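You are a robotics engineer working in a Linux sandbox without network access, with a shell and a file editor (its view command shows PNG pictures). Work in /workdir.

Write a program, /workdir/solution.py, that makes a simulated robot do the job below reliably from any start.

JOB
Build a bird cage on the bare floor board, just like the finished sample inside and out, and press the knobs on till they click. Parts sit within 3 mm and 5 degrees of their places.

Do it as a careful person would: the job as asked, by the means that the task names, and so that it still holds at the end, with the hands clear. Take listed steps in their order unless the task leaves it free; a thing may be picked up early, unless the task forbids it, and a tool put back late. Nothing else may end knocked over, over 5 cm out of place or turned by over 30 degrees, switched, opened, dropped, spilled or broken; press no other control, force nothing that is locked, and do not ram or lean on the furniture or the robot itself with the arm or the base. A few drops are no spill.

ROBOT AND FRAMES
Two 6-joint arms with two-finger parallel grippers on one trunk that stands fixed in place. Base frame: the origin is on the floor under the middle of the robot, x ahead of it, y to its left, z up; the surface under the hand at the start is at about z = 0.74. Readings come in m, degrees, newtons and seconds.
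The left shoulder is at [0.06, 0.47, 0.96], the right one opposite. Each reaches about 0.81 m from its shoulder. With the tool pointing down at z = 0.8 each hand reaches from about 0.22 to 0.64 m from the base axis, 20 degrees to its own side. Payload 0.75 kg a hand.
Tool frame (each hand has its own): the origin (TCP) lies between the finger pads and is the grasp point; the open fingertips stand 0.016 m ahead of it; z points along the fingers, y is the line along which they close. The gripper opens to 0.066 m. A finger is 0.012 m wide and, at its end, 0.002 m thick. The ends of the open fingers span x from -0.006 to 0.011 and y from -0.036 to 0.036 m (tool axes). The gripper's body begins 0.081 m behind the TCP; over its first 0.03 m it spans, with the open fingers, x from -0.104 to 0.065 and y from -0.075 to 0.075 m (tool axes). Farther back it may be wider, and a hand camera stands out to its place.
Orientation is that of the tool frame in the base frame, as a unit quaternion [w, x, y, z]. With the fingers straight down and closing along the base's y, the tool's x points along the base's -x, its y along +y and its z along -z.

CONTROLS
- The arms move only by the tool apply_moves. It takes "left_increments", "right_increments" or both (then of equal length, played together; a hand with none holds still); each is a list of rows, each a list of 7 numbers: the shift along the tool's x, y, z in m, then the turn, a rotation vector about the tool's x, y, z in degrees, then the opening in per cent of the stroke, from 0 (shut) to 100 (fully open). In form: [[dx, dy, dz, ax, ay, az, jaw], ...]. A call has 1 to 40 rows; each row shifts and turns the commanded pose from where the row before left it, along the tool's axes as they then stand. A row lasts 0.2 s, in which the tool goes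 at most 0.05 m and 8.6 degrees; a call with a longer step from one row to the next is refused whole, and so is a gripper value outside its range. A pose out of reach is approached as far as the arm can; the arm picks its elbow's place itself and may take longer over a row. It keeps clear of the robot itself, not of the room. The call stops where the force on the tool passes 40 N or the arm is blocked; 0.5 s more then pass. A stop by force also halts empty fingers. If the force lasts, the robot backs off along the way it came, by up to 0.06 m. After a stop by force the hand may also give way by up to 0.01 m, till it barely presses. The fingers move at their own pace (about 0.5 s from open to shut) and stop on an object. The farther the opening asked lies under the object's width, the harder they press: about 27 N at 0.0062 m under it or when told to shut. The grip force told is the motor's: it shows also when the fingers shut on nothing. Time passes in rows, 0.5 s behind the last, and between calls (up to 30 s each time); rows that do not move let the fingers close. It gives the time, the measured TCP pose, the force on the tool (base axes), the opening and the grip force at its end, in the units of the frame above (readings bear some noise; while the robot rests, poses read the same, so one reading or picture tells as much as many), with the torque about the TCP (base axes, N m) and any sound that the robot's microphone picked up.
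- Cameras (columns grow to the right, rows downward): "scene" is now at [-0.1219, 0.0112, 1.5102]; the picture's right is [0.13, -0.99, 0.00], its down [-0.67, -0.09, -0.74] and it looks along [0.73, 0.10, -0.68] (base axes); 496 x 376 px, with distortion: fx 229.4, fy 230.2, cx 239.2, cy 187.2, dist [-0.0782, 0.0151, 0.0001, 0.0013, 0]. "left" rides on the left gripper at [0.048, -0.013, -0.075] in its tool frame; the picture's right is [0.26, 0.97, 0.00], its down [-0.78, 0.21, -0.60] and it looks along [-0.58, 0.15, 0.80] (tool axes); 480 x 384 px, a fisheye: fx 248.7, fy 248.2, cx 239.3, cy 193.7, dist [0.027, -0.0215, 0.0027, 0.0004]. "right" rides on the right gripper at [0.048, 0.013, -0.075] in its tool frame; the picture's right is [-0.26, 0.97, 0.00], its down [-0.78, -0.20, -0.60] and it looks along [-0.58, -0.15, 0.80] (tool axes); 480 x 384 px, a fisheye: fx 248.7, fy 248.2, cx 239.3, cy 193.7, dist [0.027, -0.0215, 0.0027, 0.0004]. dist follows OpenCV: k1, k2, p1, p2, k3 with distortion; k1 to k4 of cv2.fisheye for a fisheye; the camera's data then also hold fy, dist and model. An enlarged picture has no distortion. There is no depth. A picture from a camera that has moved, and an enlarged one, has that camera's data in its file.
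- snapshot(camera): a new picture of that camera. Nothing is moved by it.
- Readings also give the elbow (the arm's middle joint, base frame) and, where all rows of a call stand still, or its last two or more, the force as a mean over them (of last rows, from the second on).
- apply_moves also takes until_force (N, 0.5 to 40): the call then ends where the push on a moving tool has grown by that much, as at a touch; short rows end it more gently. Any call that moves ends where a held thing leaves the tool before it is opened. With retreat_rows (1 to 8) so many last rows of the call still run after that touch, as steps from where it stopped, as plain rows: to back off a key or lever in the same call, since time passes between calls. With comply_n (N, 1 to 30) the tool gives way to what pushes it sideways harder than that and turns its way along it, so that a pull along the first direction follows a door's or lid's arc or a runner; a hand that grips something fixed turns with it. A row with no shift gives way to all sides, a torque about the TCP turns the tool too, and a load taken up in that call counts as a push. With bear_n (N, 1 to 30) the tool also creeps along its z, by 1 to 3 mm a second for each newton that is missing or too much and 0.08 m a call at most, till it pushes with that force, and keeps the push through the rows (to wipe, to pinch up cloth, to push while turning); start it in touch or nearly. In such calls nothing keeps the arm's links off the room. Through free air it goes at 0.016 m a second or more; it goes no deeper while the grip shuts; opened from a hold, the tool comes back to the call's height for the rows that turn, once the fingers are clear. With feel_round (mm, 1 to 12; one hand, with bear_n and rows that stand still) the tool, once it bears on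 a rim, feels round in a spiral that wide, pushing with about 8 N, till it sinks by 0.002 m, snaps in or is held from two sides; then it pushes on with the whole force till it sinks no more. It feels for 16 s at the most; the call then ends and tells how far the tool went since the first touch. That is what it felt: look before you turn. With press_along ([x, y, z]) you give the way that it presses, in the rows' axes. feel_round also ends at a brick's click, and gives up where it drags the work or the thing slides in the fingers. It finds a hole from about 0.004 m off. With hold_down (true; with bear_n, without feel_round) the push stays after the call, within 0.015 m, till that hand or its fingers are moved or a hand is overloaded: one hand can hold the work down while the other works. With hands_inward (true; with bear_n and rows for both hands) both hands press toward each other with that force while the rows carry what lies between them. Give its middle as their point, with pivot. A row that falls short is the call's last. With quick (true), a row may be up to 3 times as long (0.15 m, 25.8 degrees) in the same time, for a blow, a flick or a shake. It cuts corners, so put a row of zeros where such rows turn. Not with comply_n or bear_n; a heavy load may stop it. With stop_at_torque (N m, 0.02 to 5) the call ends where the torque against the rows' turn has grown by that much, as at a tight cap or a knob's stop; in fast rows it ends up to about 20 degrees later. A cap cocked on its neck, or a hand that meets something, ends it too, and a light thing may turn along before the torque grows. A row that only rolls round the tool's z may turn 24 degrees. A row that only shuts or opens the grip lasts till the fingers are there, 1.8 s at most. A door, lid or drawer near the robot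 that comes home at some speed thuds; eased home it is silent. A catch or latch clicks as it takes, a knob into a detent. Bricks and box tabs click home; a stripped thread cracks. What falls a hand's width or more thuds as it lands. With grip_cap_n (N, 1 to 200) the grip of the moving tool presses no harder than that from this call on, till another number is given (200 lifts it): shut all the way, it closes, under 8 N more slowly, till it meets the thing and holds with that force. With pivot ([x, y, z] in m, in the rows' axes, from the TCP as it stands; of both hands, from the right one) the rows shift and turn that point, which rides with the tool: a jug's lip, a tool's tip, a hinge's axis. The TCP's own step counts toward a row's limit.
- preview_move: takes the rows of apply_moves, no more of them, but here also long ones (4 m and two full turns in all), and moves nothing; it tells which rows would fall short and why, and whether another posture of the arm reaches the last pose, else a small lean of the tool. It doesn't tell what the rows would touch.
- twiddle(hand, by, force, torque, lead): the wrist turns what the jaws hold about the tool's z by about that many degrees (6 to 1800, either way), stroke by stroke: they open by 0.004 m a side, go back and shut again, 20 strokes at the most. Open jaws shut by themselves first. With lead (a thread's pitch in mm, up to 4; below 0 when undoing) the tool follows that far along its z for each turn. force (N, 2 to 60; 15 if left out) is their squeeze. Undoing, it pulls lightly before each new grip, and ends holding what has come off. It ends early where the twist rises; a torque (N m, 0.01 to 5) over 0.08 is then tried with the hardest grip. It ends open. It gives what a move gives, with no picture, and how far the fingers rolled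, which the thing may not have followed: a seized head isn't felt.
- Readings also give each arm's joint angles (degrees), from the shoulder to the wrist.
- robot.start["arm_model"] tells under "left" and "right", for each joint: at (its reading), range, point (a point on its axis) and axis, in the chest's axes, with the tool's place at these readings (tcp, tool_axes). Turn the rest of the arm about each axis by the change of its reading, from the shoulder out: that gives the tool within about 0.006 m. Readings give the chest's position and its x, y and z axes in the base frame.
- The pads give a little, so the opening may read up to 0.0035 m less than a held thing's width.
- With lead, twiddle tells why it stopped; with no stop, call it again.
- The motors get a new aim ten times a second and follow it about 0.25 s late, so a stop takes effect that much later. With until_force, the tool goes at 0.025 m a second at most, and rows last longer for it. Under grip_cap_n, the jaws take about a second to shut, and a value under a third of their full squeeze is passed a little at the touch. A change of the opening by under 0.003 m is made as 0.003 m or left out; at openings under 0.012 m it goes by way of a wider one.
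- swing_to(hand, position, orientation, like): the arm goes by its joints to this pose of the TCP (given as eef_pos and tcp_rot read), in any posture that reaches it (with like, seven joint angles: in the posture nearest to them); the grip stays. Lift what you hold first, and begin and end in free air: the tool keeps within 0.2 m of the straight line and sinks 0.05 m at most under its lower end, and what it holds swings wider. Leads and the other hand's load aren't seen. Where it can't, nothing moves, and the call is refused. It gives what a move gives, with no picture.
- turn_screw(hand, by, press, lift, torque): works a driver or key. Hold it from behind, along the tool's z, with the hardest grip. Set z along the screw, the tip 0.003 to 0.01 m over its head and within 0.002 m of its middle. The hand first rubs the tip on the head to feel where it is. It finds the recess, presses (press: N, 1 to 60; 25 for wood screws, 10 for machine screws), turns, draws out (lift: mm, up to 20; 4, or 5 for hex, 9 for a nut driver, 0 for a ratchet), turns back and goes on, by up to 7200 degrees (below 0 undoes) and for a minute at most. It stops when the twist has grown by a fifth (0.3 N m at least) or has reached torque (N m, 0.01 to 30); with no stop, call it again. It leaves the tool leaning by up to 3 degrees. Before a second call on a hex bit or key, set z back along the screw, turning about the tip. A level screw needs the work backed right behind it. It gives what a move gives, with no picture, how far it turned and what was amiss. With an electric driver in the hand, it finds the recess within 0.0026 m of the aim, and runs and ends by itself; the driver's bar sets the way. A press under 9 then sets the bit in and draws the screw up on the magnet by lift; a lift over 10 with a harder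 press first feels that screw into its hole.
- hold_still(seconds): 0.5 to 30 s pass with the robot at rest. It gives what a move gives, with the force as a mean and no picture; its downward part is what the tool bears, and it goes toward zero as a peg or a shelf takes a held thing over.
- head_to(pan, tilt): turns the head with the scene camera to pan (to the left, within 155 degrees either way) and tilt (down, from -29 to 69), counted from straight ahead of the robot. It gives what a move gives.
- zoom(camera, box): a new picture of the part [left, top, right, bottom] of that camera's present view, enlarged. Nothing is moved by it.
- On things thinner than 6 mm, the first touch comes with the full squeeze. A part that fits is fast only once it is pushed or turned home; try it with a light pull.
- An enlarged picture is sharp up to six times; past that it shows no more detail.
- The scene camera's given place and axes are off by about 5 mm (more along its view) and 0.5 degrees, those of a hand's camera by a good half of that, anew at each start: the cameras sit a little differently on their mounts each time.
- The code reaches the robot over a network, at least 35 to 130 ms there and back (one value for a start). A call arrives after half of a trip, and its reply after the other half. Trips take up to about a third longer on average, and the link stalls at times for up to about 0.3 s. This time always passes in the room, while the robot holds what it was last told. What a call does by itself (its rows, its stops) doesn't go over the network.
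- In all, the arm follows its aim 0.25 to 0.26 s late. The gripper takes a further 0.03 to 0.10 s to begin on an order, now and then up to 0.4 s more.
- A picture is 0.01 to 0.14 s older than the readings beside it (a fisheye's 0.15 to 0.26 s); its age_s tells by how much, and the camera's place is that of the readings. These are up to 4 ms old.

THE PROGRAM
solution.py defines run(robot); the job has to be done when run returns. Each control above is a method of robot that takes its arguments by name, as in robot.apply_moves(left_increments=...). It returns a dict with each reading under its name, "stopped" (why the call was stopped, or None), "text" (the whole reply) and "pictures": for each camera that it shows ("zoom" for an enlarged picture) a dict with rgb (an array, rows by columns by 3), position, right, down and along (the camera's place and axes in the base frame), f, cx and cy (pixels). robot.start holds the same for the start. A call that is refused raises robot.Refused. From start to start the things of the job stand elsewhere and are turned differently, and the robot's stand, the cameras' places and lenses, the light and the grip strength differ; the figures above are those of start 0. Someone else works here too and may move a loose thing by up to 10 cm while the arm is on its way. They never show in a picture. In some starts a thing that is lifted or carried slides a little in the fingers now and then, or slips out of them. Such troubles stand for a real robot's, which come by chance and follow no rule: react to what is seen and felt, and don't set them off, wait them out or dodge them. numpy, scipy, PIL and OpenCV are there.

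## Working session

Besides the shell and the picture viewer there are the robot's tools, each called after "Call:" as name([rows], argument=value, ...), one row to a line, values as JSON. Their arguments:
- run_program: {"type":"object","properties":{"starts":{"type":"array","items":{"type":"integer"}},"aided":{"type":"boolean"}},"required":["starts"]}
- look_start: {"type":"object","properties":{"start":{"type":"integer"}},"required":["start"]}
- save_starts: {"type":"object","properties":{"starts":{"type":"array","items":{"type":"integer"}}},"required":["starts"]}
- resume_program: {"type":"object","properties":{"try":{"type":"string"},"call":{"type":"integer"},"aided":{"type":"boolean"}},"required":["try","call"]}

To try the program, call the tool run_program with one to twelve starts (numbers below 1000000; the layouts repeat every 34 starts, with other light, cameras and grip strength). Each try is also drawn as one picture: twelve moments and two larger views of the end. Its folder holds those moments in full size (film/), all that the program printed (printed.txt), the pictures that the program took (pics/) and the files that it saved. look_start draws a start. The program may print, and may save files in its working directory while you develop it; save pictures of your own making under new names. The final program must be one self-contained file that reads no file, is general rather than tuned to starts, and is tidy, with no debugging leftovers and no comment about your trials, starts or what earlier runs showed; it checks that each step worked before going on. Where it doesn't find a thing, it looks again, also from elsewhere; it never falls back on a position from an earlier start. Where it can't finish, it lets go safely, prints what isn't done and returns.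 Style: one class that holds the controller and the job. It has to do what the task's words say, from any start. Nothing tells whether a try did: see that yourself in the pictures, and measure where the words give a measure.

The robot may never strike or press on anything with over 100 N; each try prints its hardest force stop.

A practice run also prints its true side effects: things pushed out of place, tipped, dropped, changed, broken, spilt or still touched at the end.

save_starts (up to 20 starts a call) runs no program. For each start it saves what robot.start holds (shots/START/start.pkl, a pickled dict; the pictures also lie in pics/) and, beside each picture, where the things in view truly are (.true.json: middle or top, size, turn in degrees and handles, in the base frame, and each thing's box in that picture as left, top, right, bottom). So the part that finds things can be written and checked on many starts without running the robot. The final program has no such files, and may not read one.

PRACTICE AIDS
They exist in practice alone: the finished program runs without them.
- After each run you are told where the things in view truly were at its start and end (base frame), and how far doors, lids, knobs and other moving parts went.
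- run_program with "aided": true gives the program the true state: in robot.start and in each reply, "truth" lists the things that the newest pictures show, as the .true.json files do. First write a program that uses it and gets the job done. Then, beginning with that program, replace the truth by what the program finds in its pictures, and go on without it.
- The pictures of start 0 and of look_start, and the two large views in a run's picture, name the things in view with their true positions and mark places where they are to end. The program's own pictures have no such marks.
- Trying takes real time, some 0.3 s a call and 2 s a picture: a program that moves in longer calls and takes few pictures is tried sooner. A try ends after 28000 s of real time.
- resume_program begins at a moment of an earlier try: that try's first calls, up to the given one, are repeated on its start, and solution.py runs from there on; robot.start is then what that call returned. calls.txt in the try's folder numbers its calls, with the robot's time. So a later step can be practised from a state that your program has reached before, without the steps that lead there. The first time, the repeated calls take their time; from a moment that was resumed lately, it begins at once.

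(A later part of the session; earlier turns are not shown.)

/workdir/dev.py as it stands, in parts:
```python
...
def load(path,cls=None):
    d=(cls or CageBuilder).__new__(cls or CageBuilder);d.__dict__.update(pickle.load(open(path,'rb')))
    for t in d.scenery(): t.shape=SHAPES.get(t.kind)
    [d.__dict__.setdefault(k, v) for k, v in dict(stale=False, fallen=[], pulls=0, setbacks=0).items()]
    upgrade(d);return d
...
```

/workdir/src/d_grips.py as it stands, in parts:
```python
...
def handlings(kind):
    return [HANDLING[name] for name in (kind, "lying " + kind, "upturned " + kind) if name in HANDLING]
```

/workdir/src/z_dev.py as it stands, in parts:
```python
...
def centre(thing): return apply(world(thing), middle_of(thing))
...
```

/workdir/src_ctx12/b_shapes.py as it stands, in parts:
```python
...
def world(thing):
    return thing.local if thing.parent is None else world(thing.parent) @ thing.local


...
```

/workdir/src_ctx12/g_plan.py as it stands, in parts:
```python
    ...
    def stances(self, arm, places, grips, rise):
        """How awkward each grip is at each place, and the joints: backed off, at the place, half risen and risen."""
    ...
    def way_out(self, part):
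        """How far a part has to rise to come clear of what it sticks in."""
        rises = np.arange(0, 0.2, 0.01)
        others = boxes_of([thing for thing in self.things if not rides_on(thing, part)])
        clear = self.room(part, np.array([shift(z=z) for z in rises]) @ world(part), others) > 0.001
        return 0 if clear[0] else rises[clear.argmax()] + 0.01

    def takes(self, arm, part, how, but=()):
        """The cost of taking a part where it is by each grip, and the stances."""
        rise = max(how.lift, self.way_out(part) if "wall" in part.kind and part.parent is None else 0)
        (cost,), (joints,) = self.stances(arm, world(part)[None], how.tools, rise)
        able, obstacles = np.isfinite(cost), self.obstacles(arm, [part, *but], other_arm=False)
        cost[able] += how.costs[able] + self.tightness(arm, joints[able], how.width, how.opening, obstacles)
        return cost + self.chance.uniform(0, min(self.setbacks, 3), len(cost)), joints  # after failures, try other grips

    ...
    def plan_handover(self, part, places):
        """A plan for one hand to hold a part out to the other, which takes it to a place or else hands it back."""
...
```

View /workdir/m.png

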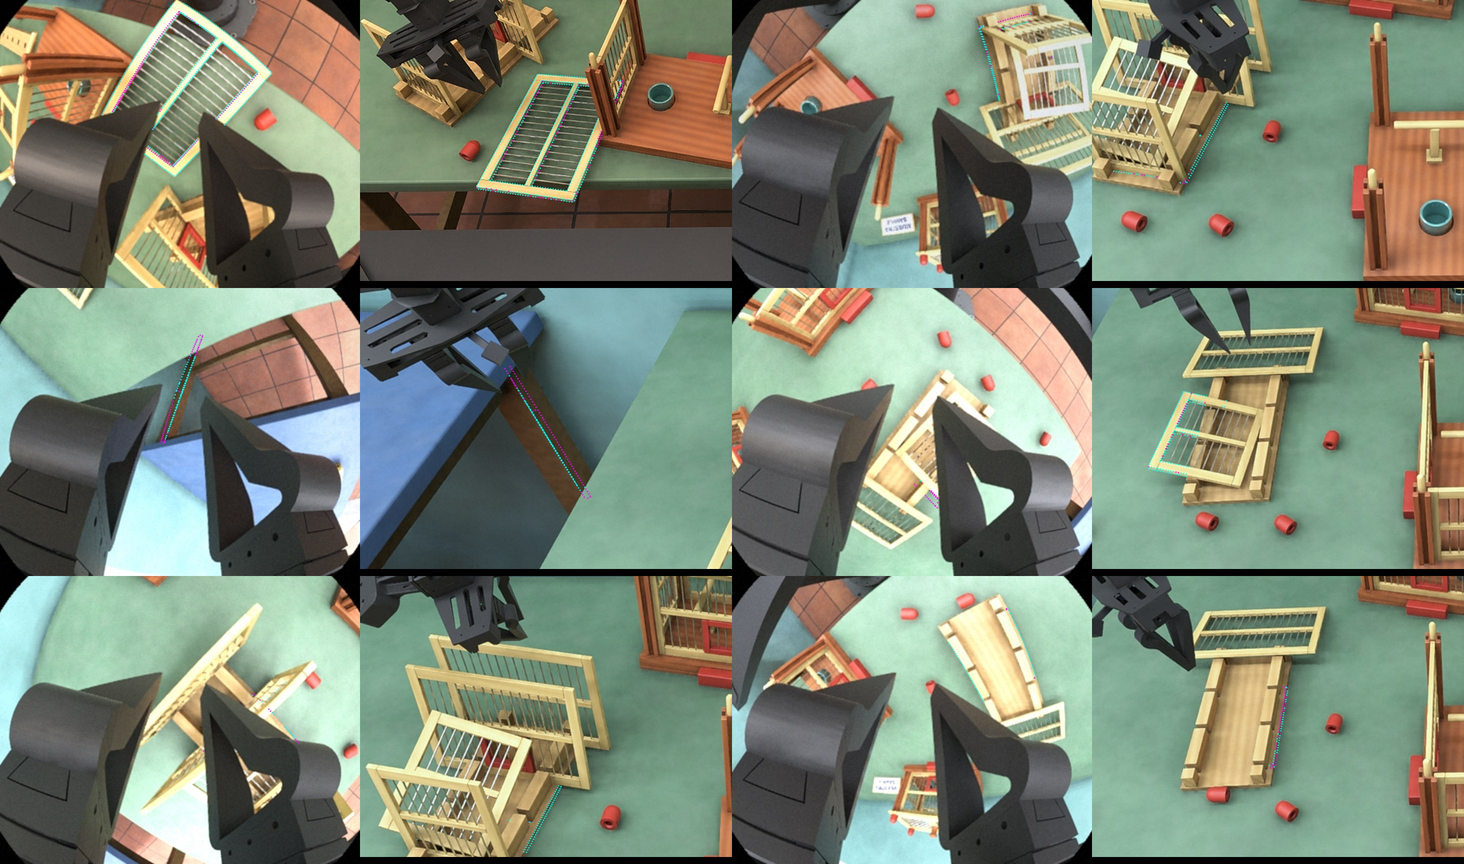

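```bash
cd /workdir && grep -h -B1 "^== .* fallen .*\(wall\|roof\|post\|perch\).* up" runs/04[3-6]*/printed.txt runs/054*/printed.txt | grep best_of | sed 's/.*best_of [a-z+]* //; s/\/wallR//; s/\/postR//' | awk '{for(i=1;i<=NF;i++) if($i=="worth") w=$(i+1); s=$0; sub(/.* at /,"",s); sub(/\].*/,"]",s); print w, $1, s}' | sort -n | awk '$1<130' | head -60
cat > t187.py <<'E'
from dev import *
d=load('runs/054_start187/fail443.pkl')
w=next(p for p in d.parts if p.kind=='long wall')
T=pickle.load(open('runs/054_start187/fail443.pkl','rb'))
if w not in d.things: d.things.append(w)
print(centre(w), world(w)[:3,:3], 'way out', d.way_out(w))
for how in handlings(w.kind):
    for arm in d.arms:
        (c,),(j,)=d.stances(arm, world(w)[None], how.tools, max(how.lift,d.way_out(w)))
        (c0,),(j0,)=d.stances(arm, world(w)[None], how.tools, how.lift)
        t=d.takes(arm,w,how)[0]
        print(arm.name, how.by_tips, np.isfinite(c0).sum(), np.isfinite(c).sum(), np.isfinite(t).sum(), t.min())
p=d.plan_handover(w,[p for p in d.places if p.kind==w.kind]); print(p.cost)
E
python3 t187.py; sed -n '/^def likely_poses/,/^def /p' src/c_vision.py; grep -n "def fair_match" -A6 src/*.py
```

```text
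26.60 post [466.67 -83.69 842.16]
33.70 short [514.67 334.19 734.32]
38.07 short [725.4  691.38 788.84]
40.66 roof [562.79  33.31 822.58]
43.33 short [526.94 381.44 746.39]
47.84 short [418.22 299.37 759.75]
51.83 post [ 329.85 -351.59  840.4 ]
55.53 short [675.62 672.11 812.01]
59.02 short [516.45 341.07 743.46]
78.82 perch [413.63 -51.91 788.46]
83.10 short [438.1  355.78 829.23]
87.54 door [472.51 164.09 812.54]
106.50 door [592.02 323.75 822.22]
108.48 door [507.02 376.15 829.67]
110.04 short [ 335.39 -106.95  835.42]
112.96 short [ 323.64 -102.71  841.76]
[0.36 0.26 0.75] [[-0.98 -0.03 -0.21]
 [ 0.21 -0.15 -0.97]
 [-0.   -0.99  0.15]] way out 0
left False 39 39 0 inf
right False 0 0 0 inf
left True 162 162 0 inf
right True 0 0 0 inf
inf
def likely_poses(views, likes, group, starts, freedom, edge, chance, count=4):
    """Poses, the likeliest first and each with its worth, in which a group of things falls on its own colours.

    The group rides on its first thing. Each start pose is moved level onto such a colour in the first view, behind the
    table's edge; the best are then varied along and about those of the base's axes that are free.
    """
    parts = [(part, inv(world(group[0])) @ world(thing)) for thing in group for part in thing.shape.pieces
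             if not part.cut and part.stuff != ROUGH]
    areas, stuffs = np.array([(part.area, part.stuff) for part, _ in parts]).T
    weights = areas / np.sqrt((stuffs[:, None] == stuffs) @ areas)
    drawn = [parts[k] for k in chance.choice(len(parts), 160, p=weights / weights.sum())]
    points = np.array([apply(T, chance.dirichlet(np.full(len(part.points), 2 / len(part.points))) @ part.points)
                       for part, T in drawn])
    stuff, middle, size = np.array([part.stuff for part, _ in drawn]), points.mean(0), np.ptp(points, axis=0).max()
    points, tries, eye = points - middle, starts @ pose(middle), world(views[0].camera)[:3, 3]
    anchors, inside = chance.integers(len(points), size=len(tries)), np.zeros(len(tries), bool)
    for kind in np.unique(stuff):
        (rows, columns), own = np.nonzero(likes[0][..., kind] > 0.5), np.flatnonzero(stuff[anchors] == kind)
        if len(rows):
            rays = sight_lines(views[0], np.c_[columns, rows][chance.integers(len(rows), size=len(own))])
            arms = np.einsum("nij,nj->ni", tries[own, :3, :3], points[anchors[own]])
            reach = (tries[own, 2, 3] + arms[:, 2] - eye[2]) / np.minimum(rays[:, 2], -0.01)
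            tries[own, :3, 3] = eye + rays * reach[:, None] - arms
            x, y = tries[own, :2, 3].T
            inside[own] = (x > edge(y) - 0.01) & (x < TABLE_REACH[0]) & (np.abs(y) < TABLE_REACH[1])
    tries, best = tries[inside][:5000], []
    for blur in (0.05, 0.035, 0.02, 0.012, 0.006):
        if not len(tries):
            return []
        spots = (points @ tries[:, :3, :3].transpose(0, 2, 1) + tries[:, None, :3, 3]).reshape(-1, 3)
        worth = -0.15 * np.abs(tries[:, 2, :3]).min(1)  # things come to rest with one of their axes level
        for view, like in zip(views, likes):
            scale = view.lens["f"] / np.median(length(tries[:, :3, 3] - world(view.camera)[:3, 3]))
            field = np.pad(cv2.GaussianBlur(like, (0, 0), max(blur * size * scale, 0.5)), ((1, 1), (1, 1), (0, 0)))
            u, v = np.clip(np.rint(pixels(view, spots) + 1), 0, np.array(field.shape[1::-1]) - 1).astype(int).T
            worth += field[v, u, np.tile(stuff, len(tries))].reshape(len(tries), -1).mean(1) / len(views)
        best = []
        while len(best) < 3 * count and worth.max() > 0.15:
            best.append((tries[worth.argmax()], worth.max()))
            near = length(tries[:, :3, 3] - best[-1][0][:3, 3]) < 0.15 * size + 0.01
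            worth[near & (np.sum(tries[:, :3, :3] * best[-1][0][:3, :3], (1, 2)) > (2.7 if size > 0.05 else -2))] = 0
        tries = np.repeat(np.reshape([T for T, _ in best], (-1, 4, 4)), 150, 0)
        jitter = chance.standard_normal((len(tries), 6)) * np.repeat([size, 2], 3) * blur * freedom
        jitter[::150] = 0
        tries[:, :3, 3] += jitter[:, :3]
        tries[:, :3, :3] = Rotation.from_rotvec(jitter[:, 3:]).as_matrix() @ tries[:, :3, :3] if best else 0
    return [(T @ pose(-middle), worth) for T, worth in best[:count]]


src/c_vision.py:305:def fair_match(thing):
src/c_vision.py-306-    """The share of a thing's edges that has to be found; the glossy cup and a knob in the fingers show few."""
src/c_vision.py-307-    return {"cup": 0.24, "knob": 0.28}.get(thing.kind, 0.4)
src/c_vision.py-308-
src/c_vision.py-309-
src/c_vision.py-310-def unexplained(view, things):
src/c_vision.py-311-    """The picture's likeness to each stuff, but for what the known things and the robot cover."""
```

```bash
cd /workdir && ls src && wc -l src/*.py && cat final.sh && diff -rq src src_ctx12 | head; cat t187.py
```

```text
a_geom.py
b_shapes.py
c_vision.py
d_arm.py
d_grips.py
e_move.py
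f_look.py
g_plan.py
h_job.py
kin.py
run1.py
run2.py
run_dev.py
z_dev.py
   113 src/a_geom.py
   259 src/b_shapes.py
   370 src/c_vision.py
   109 src/d_arm.py
   120 src/d_grips.py
   320 src/e_move.py
   321 src/f_look.py
   329 src/g_plan.py
   558 src/h_job.py
   102 src/kin.py
    10 src/run1.py
     8 src/run2.py
    22 src/run_dev.py
   115 src/z_dev.py
  2756 total
#!/bin/bash
# final.sh [out] : tidy build (drops the diagnostic lines)
cd /workdir; out=${1:-solution.py}
python3 - "$out" <<'P'
import glob,re,sys
s=''.join(open(f).read() for f in sorted(glob.glob('src/[a-h]_*.py')))
s=''.join(l for l in s.splitlines(True) if not l.lstrip().startswith('print("   ') and not l.rstrip().endswith('#DEV'))
s=s.rstrip()+'\n\n\ndef run(robot):\n    CageBuilder(robot).build()\n'
s=re.sub(r'\n{4,}','\n\n\n',s)
open(sys.argv[1],'w').write(s)
P
python3 -m py_compile $out && wc $out
Files src/d_grips.py and src_ctx12/d_grips.py differ
Files src/h_job.py and src_ctx12/h_job.py differ
Files src/run_dev.py and src_ctx12/run_dev.py differ
Files src/z_dev.py and src_ctx12/z_dev.py differ
from dev import *
d=load('runs/054_start187/fail443.pkl')
w=next(p for p in d.parts if p.kind=='long wall')
T=pickle.load(open('runs/054_start187/fail443.pkl','rb'))
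if w not in d.things: d.things.append(w)
print(centre(w), world(w)[:3,:3], 'way out', d.way_out(w))
for how in handlings(w.kind):
    for arm in d.arms:
        (c,),(j,)=d.stances(arm, world(w)[None], how.tools, max(how.lift,d.way_out(w)))
        (c0,),(j0,)=d.stances(arm, world(w)[None], how.tools, how.lift)
        t=d.takes(arm,w,how)[0]
        print(arm.name, how.by_tips, np.isfinite(c0).sum(), np.isfinite(c).sum(), np.isfinite(t).sum(), t.min())
p=d.plan_handover(w,[p for p in d.places if p.kind==w.kind]); print(p.cost)
```

```bash
cd /workdir && cat src/g_plan.py
```

```text
    # ------------------------------------------------------------ choosing grips and spots

    def stances(self, arm, places, grips, rise):
        """How awkward each grip is at each place, and the joints: backed off, at the place, half risen and risen."""
        tools = places[:, None] @ grips
        joints = self.joints_for(arm, np.stack([tools @ shift(z=-BACK_OFF), tools, shift(z=rise / 2) @ tools,
                                                shift(z=rise) @ tools], 2))
        cost = awkwardness(joints).max(-2)
        cost[np.abs(np.diff(joints, axis=-3)).max((-3, -1)) > 50] = np.inf
        return cost.min(-1), np.take_along_axis(joints, cost.argmin(-1)[..., None, None, None], -2)[..., 0, :]

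    def tightness(self, arm, joints, width, opening, obstacles):
        """A cost for each stance that grows as the arm comes near to things."""
        if not len(joints):
            return np.zeros(0)
        way = np.concatenate([joints, (joints[:, :2] + joints[:, 1:3]) / 2], 1)
        widths = np.tile([opening, opening, width, width, opening, width], len(way))
        gaps = self.gaps(arm, way.reshape(-1, 6), obstacles, widths, 0.018).reshape(len(way), -1)
        gaps = np.minimum(gaps.min(1), gaps[:, 0] / 2)
        return np.where(gaps > 0.0012, (np.maximum(0.009 - gaps, 0) / 0.005) ** 2, np.inf)

    def way_out(self, part):
        """How far a part has to rise to come clear of what it sticks in."""
        rises = np.arange(0, 0.2, 0.01)
        others = boxes_of([thing for thing in self.things if not rides_on(thing, part)])
        clear = self.room(part, np.array([shift(z=z) for z in rises]) @ world(part), others) > 0.001
        return 0 if clear[0] else rises[clear.argmax()] + 0.01

    def takes(self, arm, part, how, but=()):
        """The cost of taking a part where it is by each grip, and the stances."""
        rise = max(how.lift, self.way_out(part) if "wall" in part.kind and part.parent is None else 0)
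        (cost,), (joints,) = self.stances(arm, world(part)[None], how.tools, rise)
        able, obstacles = np.isfinite(cost), self.obstacles(arm, [part, *but], other_arm=False)
        cost[able] += how.costs[able] + self.tightness(arm, joints[able], how.width, how.opening, obstacles)
        return cost + self.chance.uniform(0, min(self.setbacks, 3), len(cost)), joints  # after failures, try other grips

    def offers(self, part, how):
        """For each arm that can take a part, or already holds it, the grips with their costs and stances."""
        for arm in self.arms:
            if arm.held is part:
                return [(arm, inv(part.local)[None], np.zeros(1), arm.joints[None])]
        found = [(arm, *self.takes(arm, part, how)) for arm in self.arms if not arm.held]
        return [(arm, how.tools[np.isfinite(cost)], cost[np.isfinite(cost)], joints[np.isfinite(cost), 0])
                for arm, cost, joints in found if np.isfinite(cost).any()]

    def plan(self, part, how, offers, goals, rise, extra=0.0, but=None, besides=()):
        """The best of the offered grips to take a part to one of the goals, each of which may cost extra."""
        best = SimpleNamespace(cost=np.inf, part=part)
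        for arm, grips, taking, take in offers if len(goals) else ():
            obstacles = boxes_of([thing for thing in [*self.things, *besides] if thing not in (part, but)])
            putting, put_down = self.stances(arm, shift(z=how.drop) @ goals, grips, rise - how.drop)
            total = putting + taking + np.reshape(extra, (-1, 1))
            order = np.argsort(total, axis=None)[:min(np.isfinite(total).sum(), 1500)]
            for first in range(0, len(order), 20):
                goal, grip = np.unravel_index(order[first:first + 20], total.shape)
                if total[goal[0], grip[0]] > best.cost:
                    break
                cost = total[goal, grip] + self.tightness(arm, put_down[goal, grip], how.width, how.width + 0.01, obstacles)
                k = cost.argmin()
                if cost[k] < best.cost:
                    best = SimpleNamespace(cost=cost[k], arm=arm, part=part, how=how, grip=grips[grip[k]],
                                           goal=goals[goal[k]], start=world(part).copy(), place=None,
                                           take=take[grip[k]], hover=put_down[goal[k], grip[k], 3])
        return best

    @staticmethod
    def goals(place, board):
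        """The poses that look the same as a part in its place, on a board with the given pose."""
        return board @ place.local @ about(2, np.arange(0, 360, place.symmetry))

    def plans_for(self, part, places):
        """A plan to take the part to each of the places."""
        how, plans = HANDLING[part.kind], []
        offers = self.offers(part, how)
        for place in places:
            goals = self.goals(place, world(self.board))[:None if place.kind == part.kind else 0]
            plans.append(self.plan(part, how, offers, goals, how.depth + how.hover, but=place.part))
            plans[-1].place = place
        return plans

    def share_out(self, parts, places):
        """The plans that bring the parts to the places at the least cost, and that cost."""
        plans = [self.plans_for(part, places) for part in parts]
        cost = np.reshape([min(plan.cost, 20) + 99 * (plan.part.kind != plan.place.kind) for row in plans for plan in row],
                          (len(parts), len(places)))
        pairs = linear_sum_assignment(cost)
        return [plans[i][j] for i, j in zip(*pairs)], cost[pairs].sum()

    @staticmethod
    @contextmanager
    def supposing(moves):
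        """Suppose for a while that parts have gone to other poses."""
        before = [(part, part.local) for part, _ in moves]
        for part, T in moves:
            put(part, T)
        yield
        for part, local in before:
            part.local = local

    def first_of(self, parts, places):
        """The plan to go on with: the one after which the rest is easiest."""
        def outlook(plan):
            with self.supposing([(plan.part, plan.goal)]):
                return 1.2 * plan.cost + self.share_out([part for part in parts if part is not plan.part],
                                                        [place for place in places if place is not plan.place])[1]

        plans = self.share_out(parts, places)[0]
        return min([plan for plan in plans if np.isfinite(plan.cost)], key=outlook, default=plans[0])

    def placing(self, arm, place, boards):
        """How awkward each grip is at a place, for each pose of the board."""
        how = HANDLING[place.kind]
        goals = [shift(z=how.drop) @ self.goals(place, board)[::max(1, 45 // place.symmetry)] for board in boards]
        return np.array([self.stances(arm, poses, how.tools, how.depth + how.hover - how.drop)[0].min(0) for poses in goals])

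    def puts(self, arm, part, places):
        """The cost of putting a part in the easiest of the places by each grip."""
        how = HANDLING[part.kind]
        goals = np.concatenate([self.goals(place, world(self.board))[::max(1, 45 // place.symmetry)] for place in places])
        cost, joints = self.stances(arm, shift(z=how.drop) @ goals, how.tools, how.depth + how.hover - how.drop)
        able, obstacles = np.isfinite(cost), self.obstacles(arm, [part], other_arm=False)
        cost[able] += self.tightness(arm, joints[able], how.width, how.width + 0.01, obstacles)
        return cost.min(0) + how.costs

    def plan_handover(self, part, places):
        """A plan for one hand to hold a part out to the other, which takes it to a place or else hands it back."""
        usual, best = HANDLING[part.kind], SimpleNamespace(cost=np.inf)
        middle = middle_of(part)
        poses = np.array([pose(self.chance.uniform((0.3, -0.15, 0.88), (0.5, 0.15, 1.15)), turn) @ pose(-middle)
                          for turn in Rotation.from_quat(self.chance.standard_normal((700, 4))).as_matrix()])
        obstacles = boxes_of([thing for thing in self.things if thing is not part])
        poses = poses[self.room(part, poses, obstacles) > 0.05]
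        puts = {arm.name: self.puts(arm, part, places) for arm in self.arms}
        for how in handlings(part.kind):
            for giver, grips, taking, take in self.offers(part, how):
                taker, first = self.other(giver), np.argsort(taking)[:16]
                gaps = np.array([hand_gaps(grip, how, usual.tools, usual) for grip in grips[first]])
                pairs = (taking[first, None] + np.minimum(puts[taker.name], puts[giver.name].min() + usual.costs + 5)
                         + np.where(gaps > 0.001, ((0.02 - gaps) / 0.012) ** 2, np.inf))
                for i, j in zip(*np.unravel_index(np.argsort(pairs, axis=None)[:40], pairs.shape)):
                    if pairs[i, j] >= best.cost:
                        break
                    both = (grips[first[i]], usual.tools[j])
                    (giving, give), (getting, get) = [self.stances(arm, poses, grip[None], 0)
                                                      for arm, grip in zip((giver, taker), both)]
                    levers = sum(length(poses[:, :2, :3] @ (grip[:3, 3] - middle)) for grip in both)
                    total = (pairs[i, j] + giving[:, 0] + getting[:, 0] + 6 * levers
                             + 0.4 * length(np.nan_to_num(give[:, 0, 1] - take[first[i]]) * JOINT_SWEEP))
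                    for k in np.argsort(total)[:6]:
                        if total[k] < best.cost and self.may_meet(giver, give[k, 0], get[k, 0], usual.opening, obstacles):
                            onward = SimpleNamespace(cost=0, arm=taker, part=part, how=usual, grip=both[1], start=poses[k],
                                                     take=get[k, 0, 0])
                            best = SimpleNamespace(cost=total[k], arm=giver, part=part, how=how, grip=both[0], onward=onward,
                                                   start=world(part).copy(), take=take[first[i]], hover=give[k, 0, 1])
        return best

    def may_meet(self, giver, give, get, opening, obstacles):
        """Whether two arms in these stances are clear of the things and, but for their fingers, of each other."""
        (ours, halves), (theirs, _) = [self.arm_boxes(arm, joints[:2], opening)
                                       for arm, joints in ((giver, give), (self.other(giver), get))]
        fingers = sum(len(finger.shape.halves) for finger in giver.fingers)
        return all(least_gaps(one, halves, obstacles).min() > 0.03
                   and least_gaps(one[:, :-fingers], halves[:-fingers], heaped(two, halves)).min() > 0.02
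                   for one, two in ((ours, theirs), (theirs, ours)))

    def onward(self, part, spots, handover=np.inf):
        """How awkward it is to take a part from each of the spots to a place; the bare board counts as at its site."""
        how, cost = HANDLING[part.kind], np.full(len(spots), 12.0)
        places = [place for place in self.places if place.kind == part.kind and not place.part]
        for arm in self.arms if len(spots) else ():
            placing = (self.puts(arm, part, places) if self.begun()
                       else np.min([self.placing(arm, place, [self.site])[0] for place in places], 0) + how.costs)
            cost = np.minimum(cost, (self.stances(arm, spots, how.tools, how.lift)[0] + np.minimum(placing, handover)).min(1))
        return cost

    @staticmethod
    def room(thing, poses, obstacles):
        """The gap between a thing in each pose and some boxes."""
        return least_gaps(poses[:, None] @ thing.shape.middles, thing.shape.halves, obstacles, False, 0.12)

    def on_table(self, poses, points):
        """How far inside the table's front edge the points lie, at the least, for each pose."""
        spots = poses @ np.c_[points, np.ones(len(points))].T
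        return (spots[:, 0] - self.edge(spots[:, 1])).min(1)

    def plan_aside(self, part, way=(), anyhow=False):
        """A plan to lay a part on a free spot, out of the way of the cage, from where it can go to its place."""
        spots = np.array([flat(*spot, 0, yaw) for *spot, yaw in
                          self.chance.uniform((0.27, -0.52, 0), (0.68, 0.55, 360), (2500, 3))])
        spots = spots @ (fallen_poses(part, len(spots), self.chance) if anyhow else RESTS[part.kind])
        spots[:, 2, 3] += anyhow * self.chance.choice((0, 0.008, 0.016), len(spots))  # the fingers may reach beyond it
        spots[:100, :2, 3] = world(part)[:2, 3]
        room = self.room(part, spots, boxes_of([thing for thing in self.things + self.missing() if thing is not part]))
        room = np.minimum(room, self.room(part, spots, swept(self.board, [self.site])) - 0.04)
        room = np.minimum(room, self.room(part, spots, way)) if len(way) else room
        inside = self.on_table(spots, corners([frame("", kind=part.kind)]))
        good = np.flatnonzero((room > 0.018) & (inside > 0.02))[:300]
        extra = (self.onward(part, spots[good]) + (np.maximum(0.08 - room[good], 0) / 0.04) ** 2
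                 + np.maximum(0.05 - inside[good], 0) / 0.03 + 2 * length(spots[good, :2, 3] - world(part)[:2, 3]))
        if anyhow:
            extra = 100 * (spots[good, 2, :3] @ middle_of(part) + spots[good, 2, 3])
        if part.kind == "knob" and not lies(part):
            spots = spots @ about(2, self.chance.choice(range(0, 360, 45), len(spots)))  # any side may come to lie on top
        cage = [frame("cage", self.site, kind="cage")] * (part.kind == "knob" and not anyhow)  # it stands by then
        return cheapest(self.plan(part, how, self.offers(part, how), spots[good], how.lift, extra, besides=cage)
                        for how in handlings(part.kind))

    def hardship(self, knob, moves):
        """How hard a knob is to take after parts have gone to other poses."""
        with self.supposing(moves):
            return min(self.takes(arm, knob, how)[0].min() for arm in self.arms for how in handlings("knob"))

    def plan_clearing(self):
        """A plan to lay aside a knob that the cage would hem in; None if there is nothing to gain."""
        parts, places = [sorted((thing for thing in group if thing.kind != "knob"), key=lambda thing: thing.kind)
                         for group in (self.parts, self.places)]
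        built = [(part, world(place)) for part, place in zip(parts, places)]
        for knob in self.loose_and_small():
            later = self.hardship(knob, built) if knob.kind == "knob" else 0
            if later > 2 and later > self.hardship(knob, []) + 0.3:
                plan = self.plan_aside(knob)
                if np.isfinite(plan.cost) and self.hardship(knob, built + [(knob, plan.goal)]) + 0.7 < later:
                    return plan
        return None

    def loose_and_small(self):
        return [part for part in self.parts if part in self.things and part.parent is None and part.kind in ("knob", "cup")]

    def sweep(self, thing, goal, how=None):
        """Poses along which a thing can be dragged to a goal, the small things in that way, and a cost."""
        small, start = self.loose_and_small(), world(thing)
        large = boxes_of([other for other in self.things if other not in small and not rides_on(other, thing)])
        twist, count = difference(goal, start), 60
        vias = twist * self.chance.uniform(0, 1, (count, 2))[:, [0, 0, 0, 1, 1, 1]]
        vias[:, :2] += self.chance.normal(0, 0.045, (count, 2))
        vias[0] = twist / 2
        paths = np.array([[nudged(start, t) for t in np.vstack([np.linspace(0, via, 9), np.linspace(via, twist, 9)[1:]])]
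                          for via in vias])
        poses = paths.reshape(-1, 4, 4)
        room = self.room(thing, poses, large).reshape(count, -1)
        hits = np.array([self.room(thing, poses, boxes_of([other])).reshape(count, -1)[:, 1:].min(1) < 0.01 for other in small])
        cost = (np.maximum(np.minimum(room[:, 0] - 0.002, 0.012) - room.min(1), 0) / 0.003 + np.sum(hits, 0)
                + 3 * (length(vias[:, :2]) + length(vias[:, :2] - twist[:2])))
        cost += 100 * np.maximum(0.06 - self.on_table(poses, np.zeros((1, 3))).reshape(count, -1).min(1), 0)
        if how:
            awkward = np.min([(self.stances(arm, poses, how.tools, how.lift)[0] + how.costs).min(1) for arm in self.arms], 0)
            cost += 0.5 * np.minimum(awkward, 8).reshape(count, -1).max(1)
        k = cost.argmin()
        return SimpleNamespace(path=paths[k], cost=cost[k], in_way=[other for other, hit in zip(small, hits) if hit[k]])

    def best_site(self, thing, poses, cost):
        """Of the poses with their costs, the best one to drag a thing to."""
        cost = cost + 0.6 * sum(self.room(thing, poses, boxes_of([other])) < 0.01 for other in self.loose_and_small())
        return poses[min(np.argsort(cost)[:8], key=lambda k: cost[k] + 0.5 * self.sweep(thing, poses[k]).cost)]

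    def free_sites(self, thing, poses, feet):
        """Those of the poses in which a thing is clear of the other large things, with its feet on the table."""
        small = self.loose_and_small()
        large = boxes_of([other for other in self.things if other not in small and not rides_on(other, thing)])
        poses = poses[(self.room(thing, poses, large) > 0.02) & (self.on_table(poses, feet) > 0.006)]
        if not len(poses):
            raise RuntimeError(f"there is no room for the {thing.name} within reach")
        return poses

    def building_site(self):
        """A pose of the board in which the arms reach all its places."""
        boards = np.array([flat(x, y, 0, yaw) @ RESTS["board"] for x in np.arange(0.36, 0.5, 0.02)
                           for y in np.arange(-0.1, 0.19, 0.025) for yaw in range(0, 360, 15)])
        boards = self.free_sites(self.board, boards, FEET)
        boards = boards[np.argsort(boards[:, 0, 3] + 0.3 * np.abs(boards[:, 1, 3] - 0.04))[:260]]
        cost = (0.8 + self.pulls ** 2 / 6) * length(rotvec(boards @ inv(world(self.board))))
        for kind in sorted({place.kind for place in self.places}):
            how, parts = HANDLING[kind], [part for part in self.parts if part.kind == kind and part in self.things]
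            # Taking a part is counted no dearer than laying it aside first.
            taking = [np.min([how.costs + 4] + [self.takes(arm, part, how, self.parts)[0] for part in parts], 0)
                      for arm in self.arms]
            for place in self.places:
                if place.kind == kind and kind != "cup":
                    cost += np.minimum(15, np.min([(self.placing(arm, place, boards) + grips).min(1)
                                                   for arm, grips in zip(self.arms, taking)], 0))
        return self.best_site(self.board, boards, cost)

    def rack_site(self, part):
        """A pose of its rack from which a part can go to its place more easily; None if there is none."""
        rack, spread = part.parent, np.array([0.04, 0.04, 0, 0, 0, 15 * DEG])
        racks = np.array([nudged(world(rack), twist) for twist in self.chance.standard_normal((400, 6)) * spread])
        racks = self.free_sites(rack, racks, corners([frame("", kind=rack.kind)]) * 0.7)
        away = np.array([self.displacement(T, rack.home) for T in racks])
        now, *cost = self.onward(part, np.array([world(part), *racks @ part.local]), 4)
        return self.best_site(rack, racks, cost + away + (away > 1)) if min(cost + away) + 1.5 < now else None

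    def pinch_site(self):
        """A pose to which the board can be hooked, without turning, to be pinched more easily; None if there is none."""
        how, steps = HANDLING["board"], np.arange(-0.2, 0.21, 0.02)
        boards = self.free_sites(self.board, np.array([shift(x, y) for x in steps for y in steps]) @ world(self.board), FEET)
        away, cost = length(boards[:, :2, 3] - self.site[:2, 3]), []
        for T in [world(self.board), *boards[np.argsort(away)[:80]]]:
            with self.supposing([(self.board, T)]):
                cost.append(min(self.takes(arm, self.board, how, self.loose_and_small())[0].min() for arm in self.arms))
        if min(cost) + 2 < cost[0]:
            return self.best_site(self.board, boards[np.argsort(away)[:80]], cost[1:] + 10 * np.sort(away)[:80])
        return None

    @staticmethod
    def displacement(T, home):
        """How far a rack stands from its own pose; up to 1, it may be left so."""
        off = difference(T, home)
        return max(length(off[:3]) / 0.03, length(off[3:]) / (15 * DEG))

    def plan_pull(self, thing, how, path):
        """The arm and grip that drag a thing best, and farthest, along a path."""
        best = SimpleNamespace(cost=np.inf)
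        for arm in self.arms:
            awkward, joints = self.stances(arm, path, how.tools, how.lift)
            awkward[1:][np.abs(np.diff(joints[:, :, 1], axis=0)).max(-1) > 30] = np.inf
            cost = np.maximum.accumulate(awkward) + how.costs + np.linspace(10, 0, len(path))[:, None]
            cost[:2] = np.inf
            obstacles = self.obstacles(arm, self.group_of(thing), other_arm=False)
            taking = self.takes(arm, thing, how)[0]
            for grip in np.argsort(cost.min(0) + taking)[:25]:
                able = np.isfinite(np.maximum.accumulate(awkward[:, grip]))
                tight = np.full(len(path), np.inf)
                tight[able] = self.tightness(arm, joints[able, grip], how.width, how.width, obstacles)
                total = cost[:, grip] + np.maximum.accumulate(tight) + taking[grip]
                if total.min() < best.cost:
                    best = SimpleNamespace(cost=total.min(), arm=arm, part=thing, how=how, grip=how.tools[grip],
                                           start=path[0], take=joints[0, grip, 0], path=path[1:total.argmin() + 1])
        return best
```

```bash
cd /workdir && cat src/f_look.py
```

```text
    # ------------------------------------------------------------ looking

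    def scenery(self):
        return self.things + self.arms[0].body + self.arms[1].body

    @staticmethod
    def view_of(camera, lens):
        view = SimpleNamespace(lens=lens, camera=camera, rgb=lens["rgb"].astype(np.float32))
        tint = colour_cast(view) if len(camera.tints) < 9 else None
        if tint is not None:
            camera.tints.append(tint)
            camera.tint = np.median(camera.tints, 0)
        return view

    def picture(self, camera, points=None, margin=0.02):
        """A new view, enlarged round the points where that gains something."""
        whole = SimpleNamespace(lens=camera.lens, camera=camera)
        size, half = np.array(camera.lens["rgb"].shape[1::-1]), np.inf
        if points is not None:
            uv = np.clip(pixels(whole, points), 0, size)
            scale = camera.lens["f"] / length(np.mean(points, 0) - world(camera)[:3, 3])
            half = max(np.ptp(uv, axis=0).max() / 2 + margin * scale, 0.045 * scale, 40)
        if half < 135:
            middle = np.clip((uv.min(0) + uv.max(0)) / 2, half, size - half)
            box = np.r_[middle - half, middle + half].astype(int).tolist()
            lens = self.call("zoom", camera=camera.name, box=box)["pictures"]["zoom"]
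        else:
            lens = self.call("snapshot", camera=camera.name)["pictures"][camera.name]
        for arm in self.arms:
            if arm.camera is camera:
                self.refine_joints(arm, lens_pose(lens) @ inv(arm.bracket), 0.02)
        return self.view_of(camera, lens)

    def shows(self, camera, points, but=()):
        """Which of the points a camera sees, through the given things if need be."""
        whole = SimpleNamespace(lens=camera.lens, camera=camera, rgb=camera.lens["rgb"])
        eye = world(camera)[:3, 3]
        depth = cast([thing for thing in self.scenery() if thing not in but], eye, unit(points - eye)).depth
        return in_picture(whole, points, 15) & (depth > length(points - eye) - 0.012)

    def match(self, views, targets, least=None):
        """Fit the targets to the views; the belief stays as it was unless the first, with its riders, matches well."""
        memory = remember(self.belief)
        result = fit(self.belief, views, self.scenery(), targets)
        hits, count = tally(result, [thing for thing in targets if rides_on(thing, targets[0])])
        result.good = hits > (least or fair_match(targets[0])) * count and result.strain < (12 if result.overall > 0.7 else 7)
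        if not result.good:
            recall(self.belief, memory)
        return result

    def best_of(self, group, poses, views, place, turn, least=0.42, lead_by=0):
        """Try poses for the first of a group of things, each with so much doubt, and keep the one that fits best.

        It has to have so many more marks on edges than the least share of them; else the belief stays as it was.
        """
        lead, best, most = group[0], None, lead_by
        loosen(self.belief, lead, 0, 0)
        memory = remember(self.belief)
        for T in poses:
            put(lead, T)
            loosen(self.belief, lead, place, turn, afresh=True)
            hits, count = tally(fit(self.belief, views, self.scenery(), group), group)
            if hits - least * (count + 8) > most:
                best, most = remember(self.belief), hits - least * (count + 8)
            recall(self.belief, memory)
        if best:
            recall(self.belief, best)
        return most if best else 0

    def viewpoints(self, arm, points, distance, preference=None, but=(), keep_off=None):
        """Joint angles, the best first, from which the hand's camera sees the points well."""
        count, middle = 3000, points.mean(0)
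        turns = (about(2, self.chance.uniform(-180, 180, count)) @ about(1, self.chance.uniform(110, 175, count))
                 @ about(2, self.chance.uniform(-180, 180, count)))
        ways, ranges = turns[:, :3, 2].copy(), distance * self.chance.uniform(1, 1.5, count)
        eyes = middle - ways * ranges[:, None]
        tools = turns @ about(1, 20) @ about(0, -5 * arm.side)
        tools[:, :3, 3] = eyes - tools[:, :3, :3] @ arm.camera.local[:3, 3]
        joints = self.joints_for(arm, tools)[:, 0]
        cost = awkwardness(joints) + 0.7 * length((joints - arm.joints) * JOINT_SWEEP) + 2 * ranges / distance
        cost = np.nan_to_num(cost + (preference(ways, joints) if preference else 0), nan=np.inf, posinf=np.inf)
        order = [k for k in np.argsort(cost)[:500] if np.isfinite(cost[k])]
        obstacles = self.obstacles(arm)
        if keep_off is not None:
            obstacles = [np.concatenate(pair) for pair in zip(obstacles, keep_off)]
        order = np.array(order, int)[self.loaded_gaps(arm, joints[order], obstacles) > 0.03][:40] if order else []
        if not len(order):
            return []
        blockers = [thing for thing in self.things + self.other(arm).body if thing not in but]
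        for k in order:
            depth = cast(blockers, eyes[k], unit(points - eyes[k])).depth
            cost[k] += 5 * np.mean(depth < length(points - eyes[k]) - 0.012)
        return joints[order[np.argsort(cost[order])]]

    def go_to_see(self, arm, points, distance=0.2, **wishes):
        for joints in self.viewpoints(arm, points, distance, **wishes)[:3]:
            if self.route(arm, joints) is not None:
                self.travel(arm, joints)
                return True
        return False

    def look_closely(self, points, distance, but):
        """Bring the camera of a free hand, the nearer one if it can, to where it sees the points."""
        arms = sorted(self.arms, key=lambda arm: arm.side * points[:, 1].mean())
        return any(not arm.held and self.go_to_see(arm, points, distance, but=but) for arm in arms)

    # ------------------------------------------------------------ finding the things

    def missing(self):
        return [thing for thing in self.kit if thing.parent is None and thing not in self.things]

    def forget(self, lead):
        self.things = [thing for thing in self.things if not rides_on(thing, lead)]
        self.stale = True

    def lose(self, part):
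        """Take it that a part has left the fingers, its rack or its place, and may now lie any way."""
        attach(part, None)
        self.forget(part)
        self.fallen.append(part)
        for place in self.places:
            place.part = None if place.part is part else place.part

    def clear_of(self, lead, T, others):
        """Whether a thing could stand at this pose without going through the others."""
        return self.room(lead, T[None], boxes_of(others))[0] > -0.008

    def find(self, lead, views):
        """Look for a thing that rests on the table as usual, with those that ride on it."""
        group, known, others = self.group_of(lead), list(self.things), self.scenery()
        small = np.ptp(corners(group), axis=0).max() < 0.08
        self.things += group
        loosen(self.belief, lead, 0, 0)
        memory = remember(self.belief)
        for view in views:
            starts = about(2, self.chance.uniform(0, 360, 20000)) @ RESTS[lead.kind]
            poses = likely_poses([view], [unexplained(view, others)], group, starts, (1, 1, 0, 0, 0, 1), self.edge, self.chance)
            poses = [T for T, _ in poses if self.clear_of(lead, T, known)] if small else [world(lead), *(T for T, _ in poses)]
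            poses = [turned_round for T in poses for turned_round in spun(lead, T, 45 if lead.kind == "knob" else 180)]
            if self.best_of(group, poses, [view], *(((4, 4, 0), (0, 0, 20)) if small else ((7, 7, 0), (0, 0, 4)))):
                found = world(lead).copy()
                recall(self.belief, memory)
                put(lead, found)
                loosen(self.belief, lead, (4, 4, 0) if small else (8, 8, 0), (0, 0, 15 if small else 2), afresh=True)
                if self.match([self.picture(view.camera, corners(group))], group, 0.5).good:
                    return
                recall(self.belief, memory)
        self.forget(lead)

    def landing(self, part):
        """The pose in which a part would come down if it fell straight from where it was last."""
        falls = np.array([shift(z=z) for z in np.linspace(0, TABLE_Z - samples(part)[:, 2].min(), 40)]) @ world(part)
        meets = self.room(part, falls, boxes_of(self.things)) < 0
        return falls[meets.argmax() if meets.any() else -1]

    def guesses(self, part, views):
        """Poses in which a fallen part would explain colours in the views, on the table or on top of things."""
        starts = fallen_poses(part, 20000, self.chance)
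        tops = [0, 0, 0, 0.008, 0.02, 0.02, samples(part, self.landing(part))[:, 2].min() - TABLE_Z]
        tops += [0.02 + ROOF_TOP * MM] * len(self.placed("roof"))
        starts[:, 2, 3] += self.chance.choice(tops, len(starts))
        likes = [unexplained(view, self.scenery()) for view in views]
        freedom = np.array([1, 1, 1, 1, 1, 1] if len(views) > 1 else [1, 1, 0.2, 0.3, 0.3, 1])
        return likely_poses(views, likes, [part], starts, freedom, self.edge, self.chance)

    def seats_near(self, part):
        """The seats, in its rack or on the board, that a part is near to: their poses and places, the nearest first."""
        seats = [(T, place) for place in self.places if place.kind == part.kind and not place.part
                 for T in self.goals(place, world(self.board))]
        seats += [(world(part.rack) @ part.racked, None)] if part.rack in self.things else []
        offs = [difference(T, world(part)) * (1, 1, 0.3, 0.03, 0.03, 0.03) for T, _ in seats]
        return [seats[k] for k in np.argsort([length(off) for off in offs]) if length(offs[k]) < 0.04]

    def find_fallen(self, part, views):
        """Look closely for a part that may lie any way: where it was last, and where the views show its colours."""
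        last, middle, small = world(part).copy(), middle_of(part), part.kind in ("knob", "cup")
        seats = [T for T, _ in self.seats_near(part)[:1]]
        leads = [(T, 0.7) for T in seats or [self.landing(part)] if T[0, 3] > self.edge(T[1, 3])]
        leads += [guess for view in views for guess in self.guesses(part, [view])]
        leads = [(T, worth - 0.6 * length((T - last)[:2, 3])) for T, worth in leads]
        tried = []
        for rough, worth in sorted(leads, key=lambda lead: -lead[1]):
            if worth < 0.1 or len(tried) > 2 or any(length(apply(rough, middle) - spot) < 0.06 for spot in tried):
                continue
            tried.append(apply(rough, middle))
            points = samples(part, rough)
            self.look_closely(points, 0.2 if small else 0.25, [self.board])
            close = self.views_of(points, self.things, 0.1)[::-1]
            poses = [T for k in range(len(close)) for T, _ in self.guesses(part, close[k:] + close[:k])[:2 if small else 4]]
            if small and poses:
                close = self.views_of(samples(part, poses[0]), self.things, 0.04)
                stands = [about(2, way) @ about(1, tilt) for tilt in range(0, 181, 45)
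                          for way in range(0, 360, 45 if tilt % 180 else 360)]
                poses = [pose(apply(T, middle)) @ stand @ pose(-middle) for T in poses for stand in stands]
            if part.kind in ("short wall", "long wall"):  # these look the same upside down
                poses = [T if T[2, 2] > 0 else T @ shift(z=WALL_HEIGHT * MM) @ about(0, 180) for T in poses]
            poses += [T @ askew for T in seats for askew in ill_seated(part)]
            self.things.append(part)
            if self.best_of([part], poses, close, 4, 15 if small else 4, fair_match(part) + 0.1, 25):
                self.fallen = [other for other in self.fallen if other is not part]
                return self.count_in(part)
            self.things.remove(part)
        return None

    def count_in(self, part):
        """Take a part that is found sitting in its rack or in a free place as seated there."""
        for T, place in self.seats_near(part)[:1]:
            off = np.abs(difference(T, world(part)))
            if off[:3].max() < 0.003 and off[3:5].max() < 5 * DEG and off[5] < 16 * DEG:
                self.seat(part, self.board if place else part.rack, T)
                if place:
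                    place.part = part

    def look_for_missing(self, views, whole=()):
        for lead in self.missing():
            if lead not in self.fallen and lead.kind in RESTS:
                self.find(lead, views if lead.kind in ("knob", "cup") else [*whole, *views])
        for part in self.missing():
            if part in self.parts and self.site is not None and self.board in self.things:
                self.find_fallen(part, views)
                if part in self.fallen and part.kind in RESTS:
                    self.find(part, views)

    def table_view(self, low, high):
        spots = np.array([(x, y, TABLE_Z) for x in (0.22, 0.88) for y in (low, high)])
        return self.picture(self.head, spots, 0)

    def table_views(self):
        return [self.table_view(y - 0.2, y + 0.2) for y in (0.0, -0.36, 0.36)]

    def misplaced(self, views):
        """The large things on the table that don't show where they are believed to be."""
        out = []
        for lead in self.kit:
            if lead.parent is None and lead in self.things and lead not in [self.sample] + self.loose_and_small():
                memory = remember(self.belief)
                loosen(self.belief, lead, (1, 1, 0), (0, 0, 0.5))
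                group = [thing for thing in self.group_of(lead) if thing in self.things]
                hits, count = tally(fit(self.belief, views, self.scenery(), group), group)
                recall(self.belief, memory)
                print("   audit", lead.name, round(hits / (count + 1e-9), 2), count)
                if count > 9 and hits < (0.42 if len(group) > 1 else 0.35) * count:
                    out.append(lead)
        return out

    def review(self):
        """Check that the large things are where they are believed to be, and look for whatever has gone astray."""
        if self.edge is None:
            self.look_round()
        if self.stale or self.misplaced(self.table_views()):
            self.gather()

    def gather(self):
        """With the arms out of the way, look over the table for the things whose places aren't known."""
        self.park_both()
        views = self.table_views()
        for lead in self.misplaced(views):
            self.forget(lead)
        self.look_for_missing(views, [self.table_view(-0.5, 0.55)])
        self.stale = False

    def search(self):
        """Look for the missing things with the hands' cameras, at the spots that the head doesn't see."""
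        spots = np.array([(x, y, TABLE_Z + 0.01) for x in np.arange(0.27, 0.75, 0.025) for y in np.arange(-0.6, 0.6, 0.025)])
        spots = spots[least_gaps(np.array([[pose(spot)] for spot in spots]), np.zeros((1, 3)), boxes_of(self.things)) > 0.008]
        spots = spots[~self.shows(self.head, spots)]
        while len(spots) and self.missing():
            near = length(spots[:, None] - spots) < 0.09
            patch = near[near.sum(1).argmax()]
            arm = self.arms[int(spots[patch, 1].mean() < 0)]
            if self.go_to_see(arm, spots[patch], 0.22):
                patch |= self.shows(arm.camera, spots) & (length(spots - world(arm.camera)[:3, 3]) < 0.35)
                self.look_for_missing([self.picture(arm.camera)])
            spots = spots[~patch]
        self.stale = False

    def look_round(self):
        """Place the hands' cameras by the fingers that they see, and turn the head to the table."""
        for arm in self.arms:
            self.match([self.view_of(arm.camera, arm.camera.lens)], arm.fingers)
            loosen(self.belief, arm.camera, (0.15, 0.15, 0.6), 0, world(arm.tool))
            self.swing(arm, self.parking(arm))
        self.call("head_to", pan=0, tilt=48)
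        lens = self.call("snapshot", camera="scene")["pictures"]["scene"]
        self.head = self.new_camera("scene", lens)
        loosen(self.belief, self.head, (5, 5, 8), 0.5, world(self.head))
        self.edge = table_edge(self.view_of(self.head, lens))

    def calibrate(self, arm):
        """Find the joints' errors from views of the known things, taken in postures that differ much."""
        def sameness(_, joints):
            visited = [self.parking(arm)] + arm.visited
            return -np.minimum(length((joints[:, None] - visited) * (2, 1, 1, 1, 1, 0.5)).min(1), 90) / 30

        while len(arm.visited) < 4:
            if not self.go_to_see(arm, corners([self.board]), 0.28, preference=sameness):
                raise RuntimeError(f"the {arm.name} hand gets no view of the board")
            targets = [thing for thing in self.kit if thing in self.things and thing.kind != "knob"]
            if not self.match([self.picture(arm.camera)], targets).good:
                raise RuntimeError("the board isn't where it was")
            arm.visited.append(arm.joints)
        self.park(arm)

    def seat(self, part, holder, T):
        """Take it that the part sits in its holder at this pose, but for its play."""
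        part.parent = holder
        put(part, T)
        place, turn = PLAY[part.kind.split()[-1]]
        loosen(self.belief, part, place, turn, T, afresh=True)
        if holder.kind == "wall rack":
            loosen(self.belief, part, (2, 0, 0), (2, 0, 0), T)

    def views_of(self, points, but=(), margin=0.02):
        """Views from all cameras that have a fair share of the points in sight."""
        views = []
        for camera in [self.head] + [arm.camera for arm in self.arms]:
            seen = self.shows(camera, points, but)
            if seen.mean() > 0.25 and (camera is self.head or length(world(camera)[:3, 3] - points.mean(0)) < 0.42):
                views.append(self.picture(camera, points[seen], margin))
        return views
```

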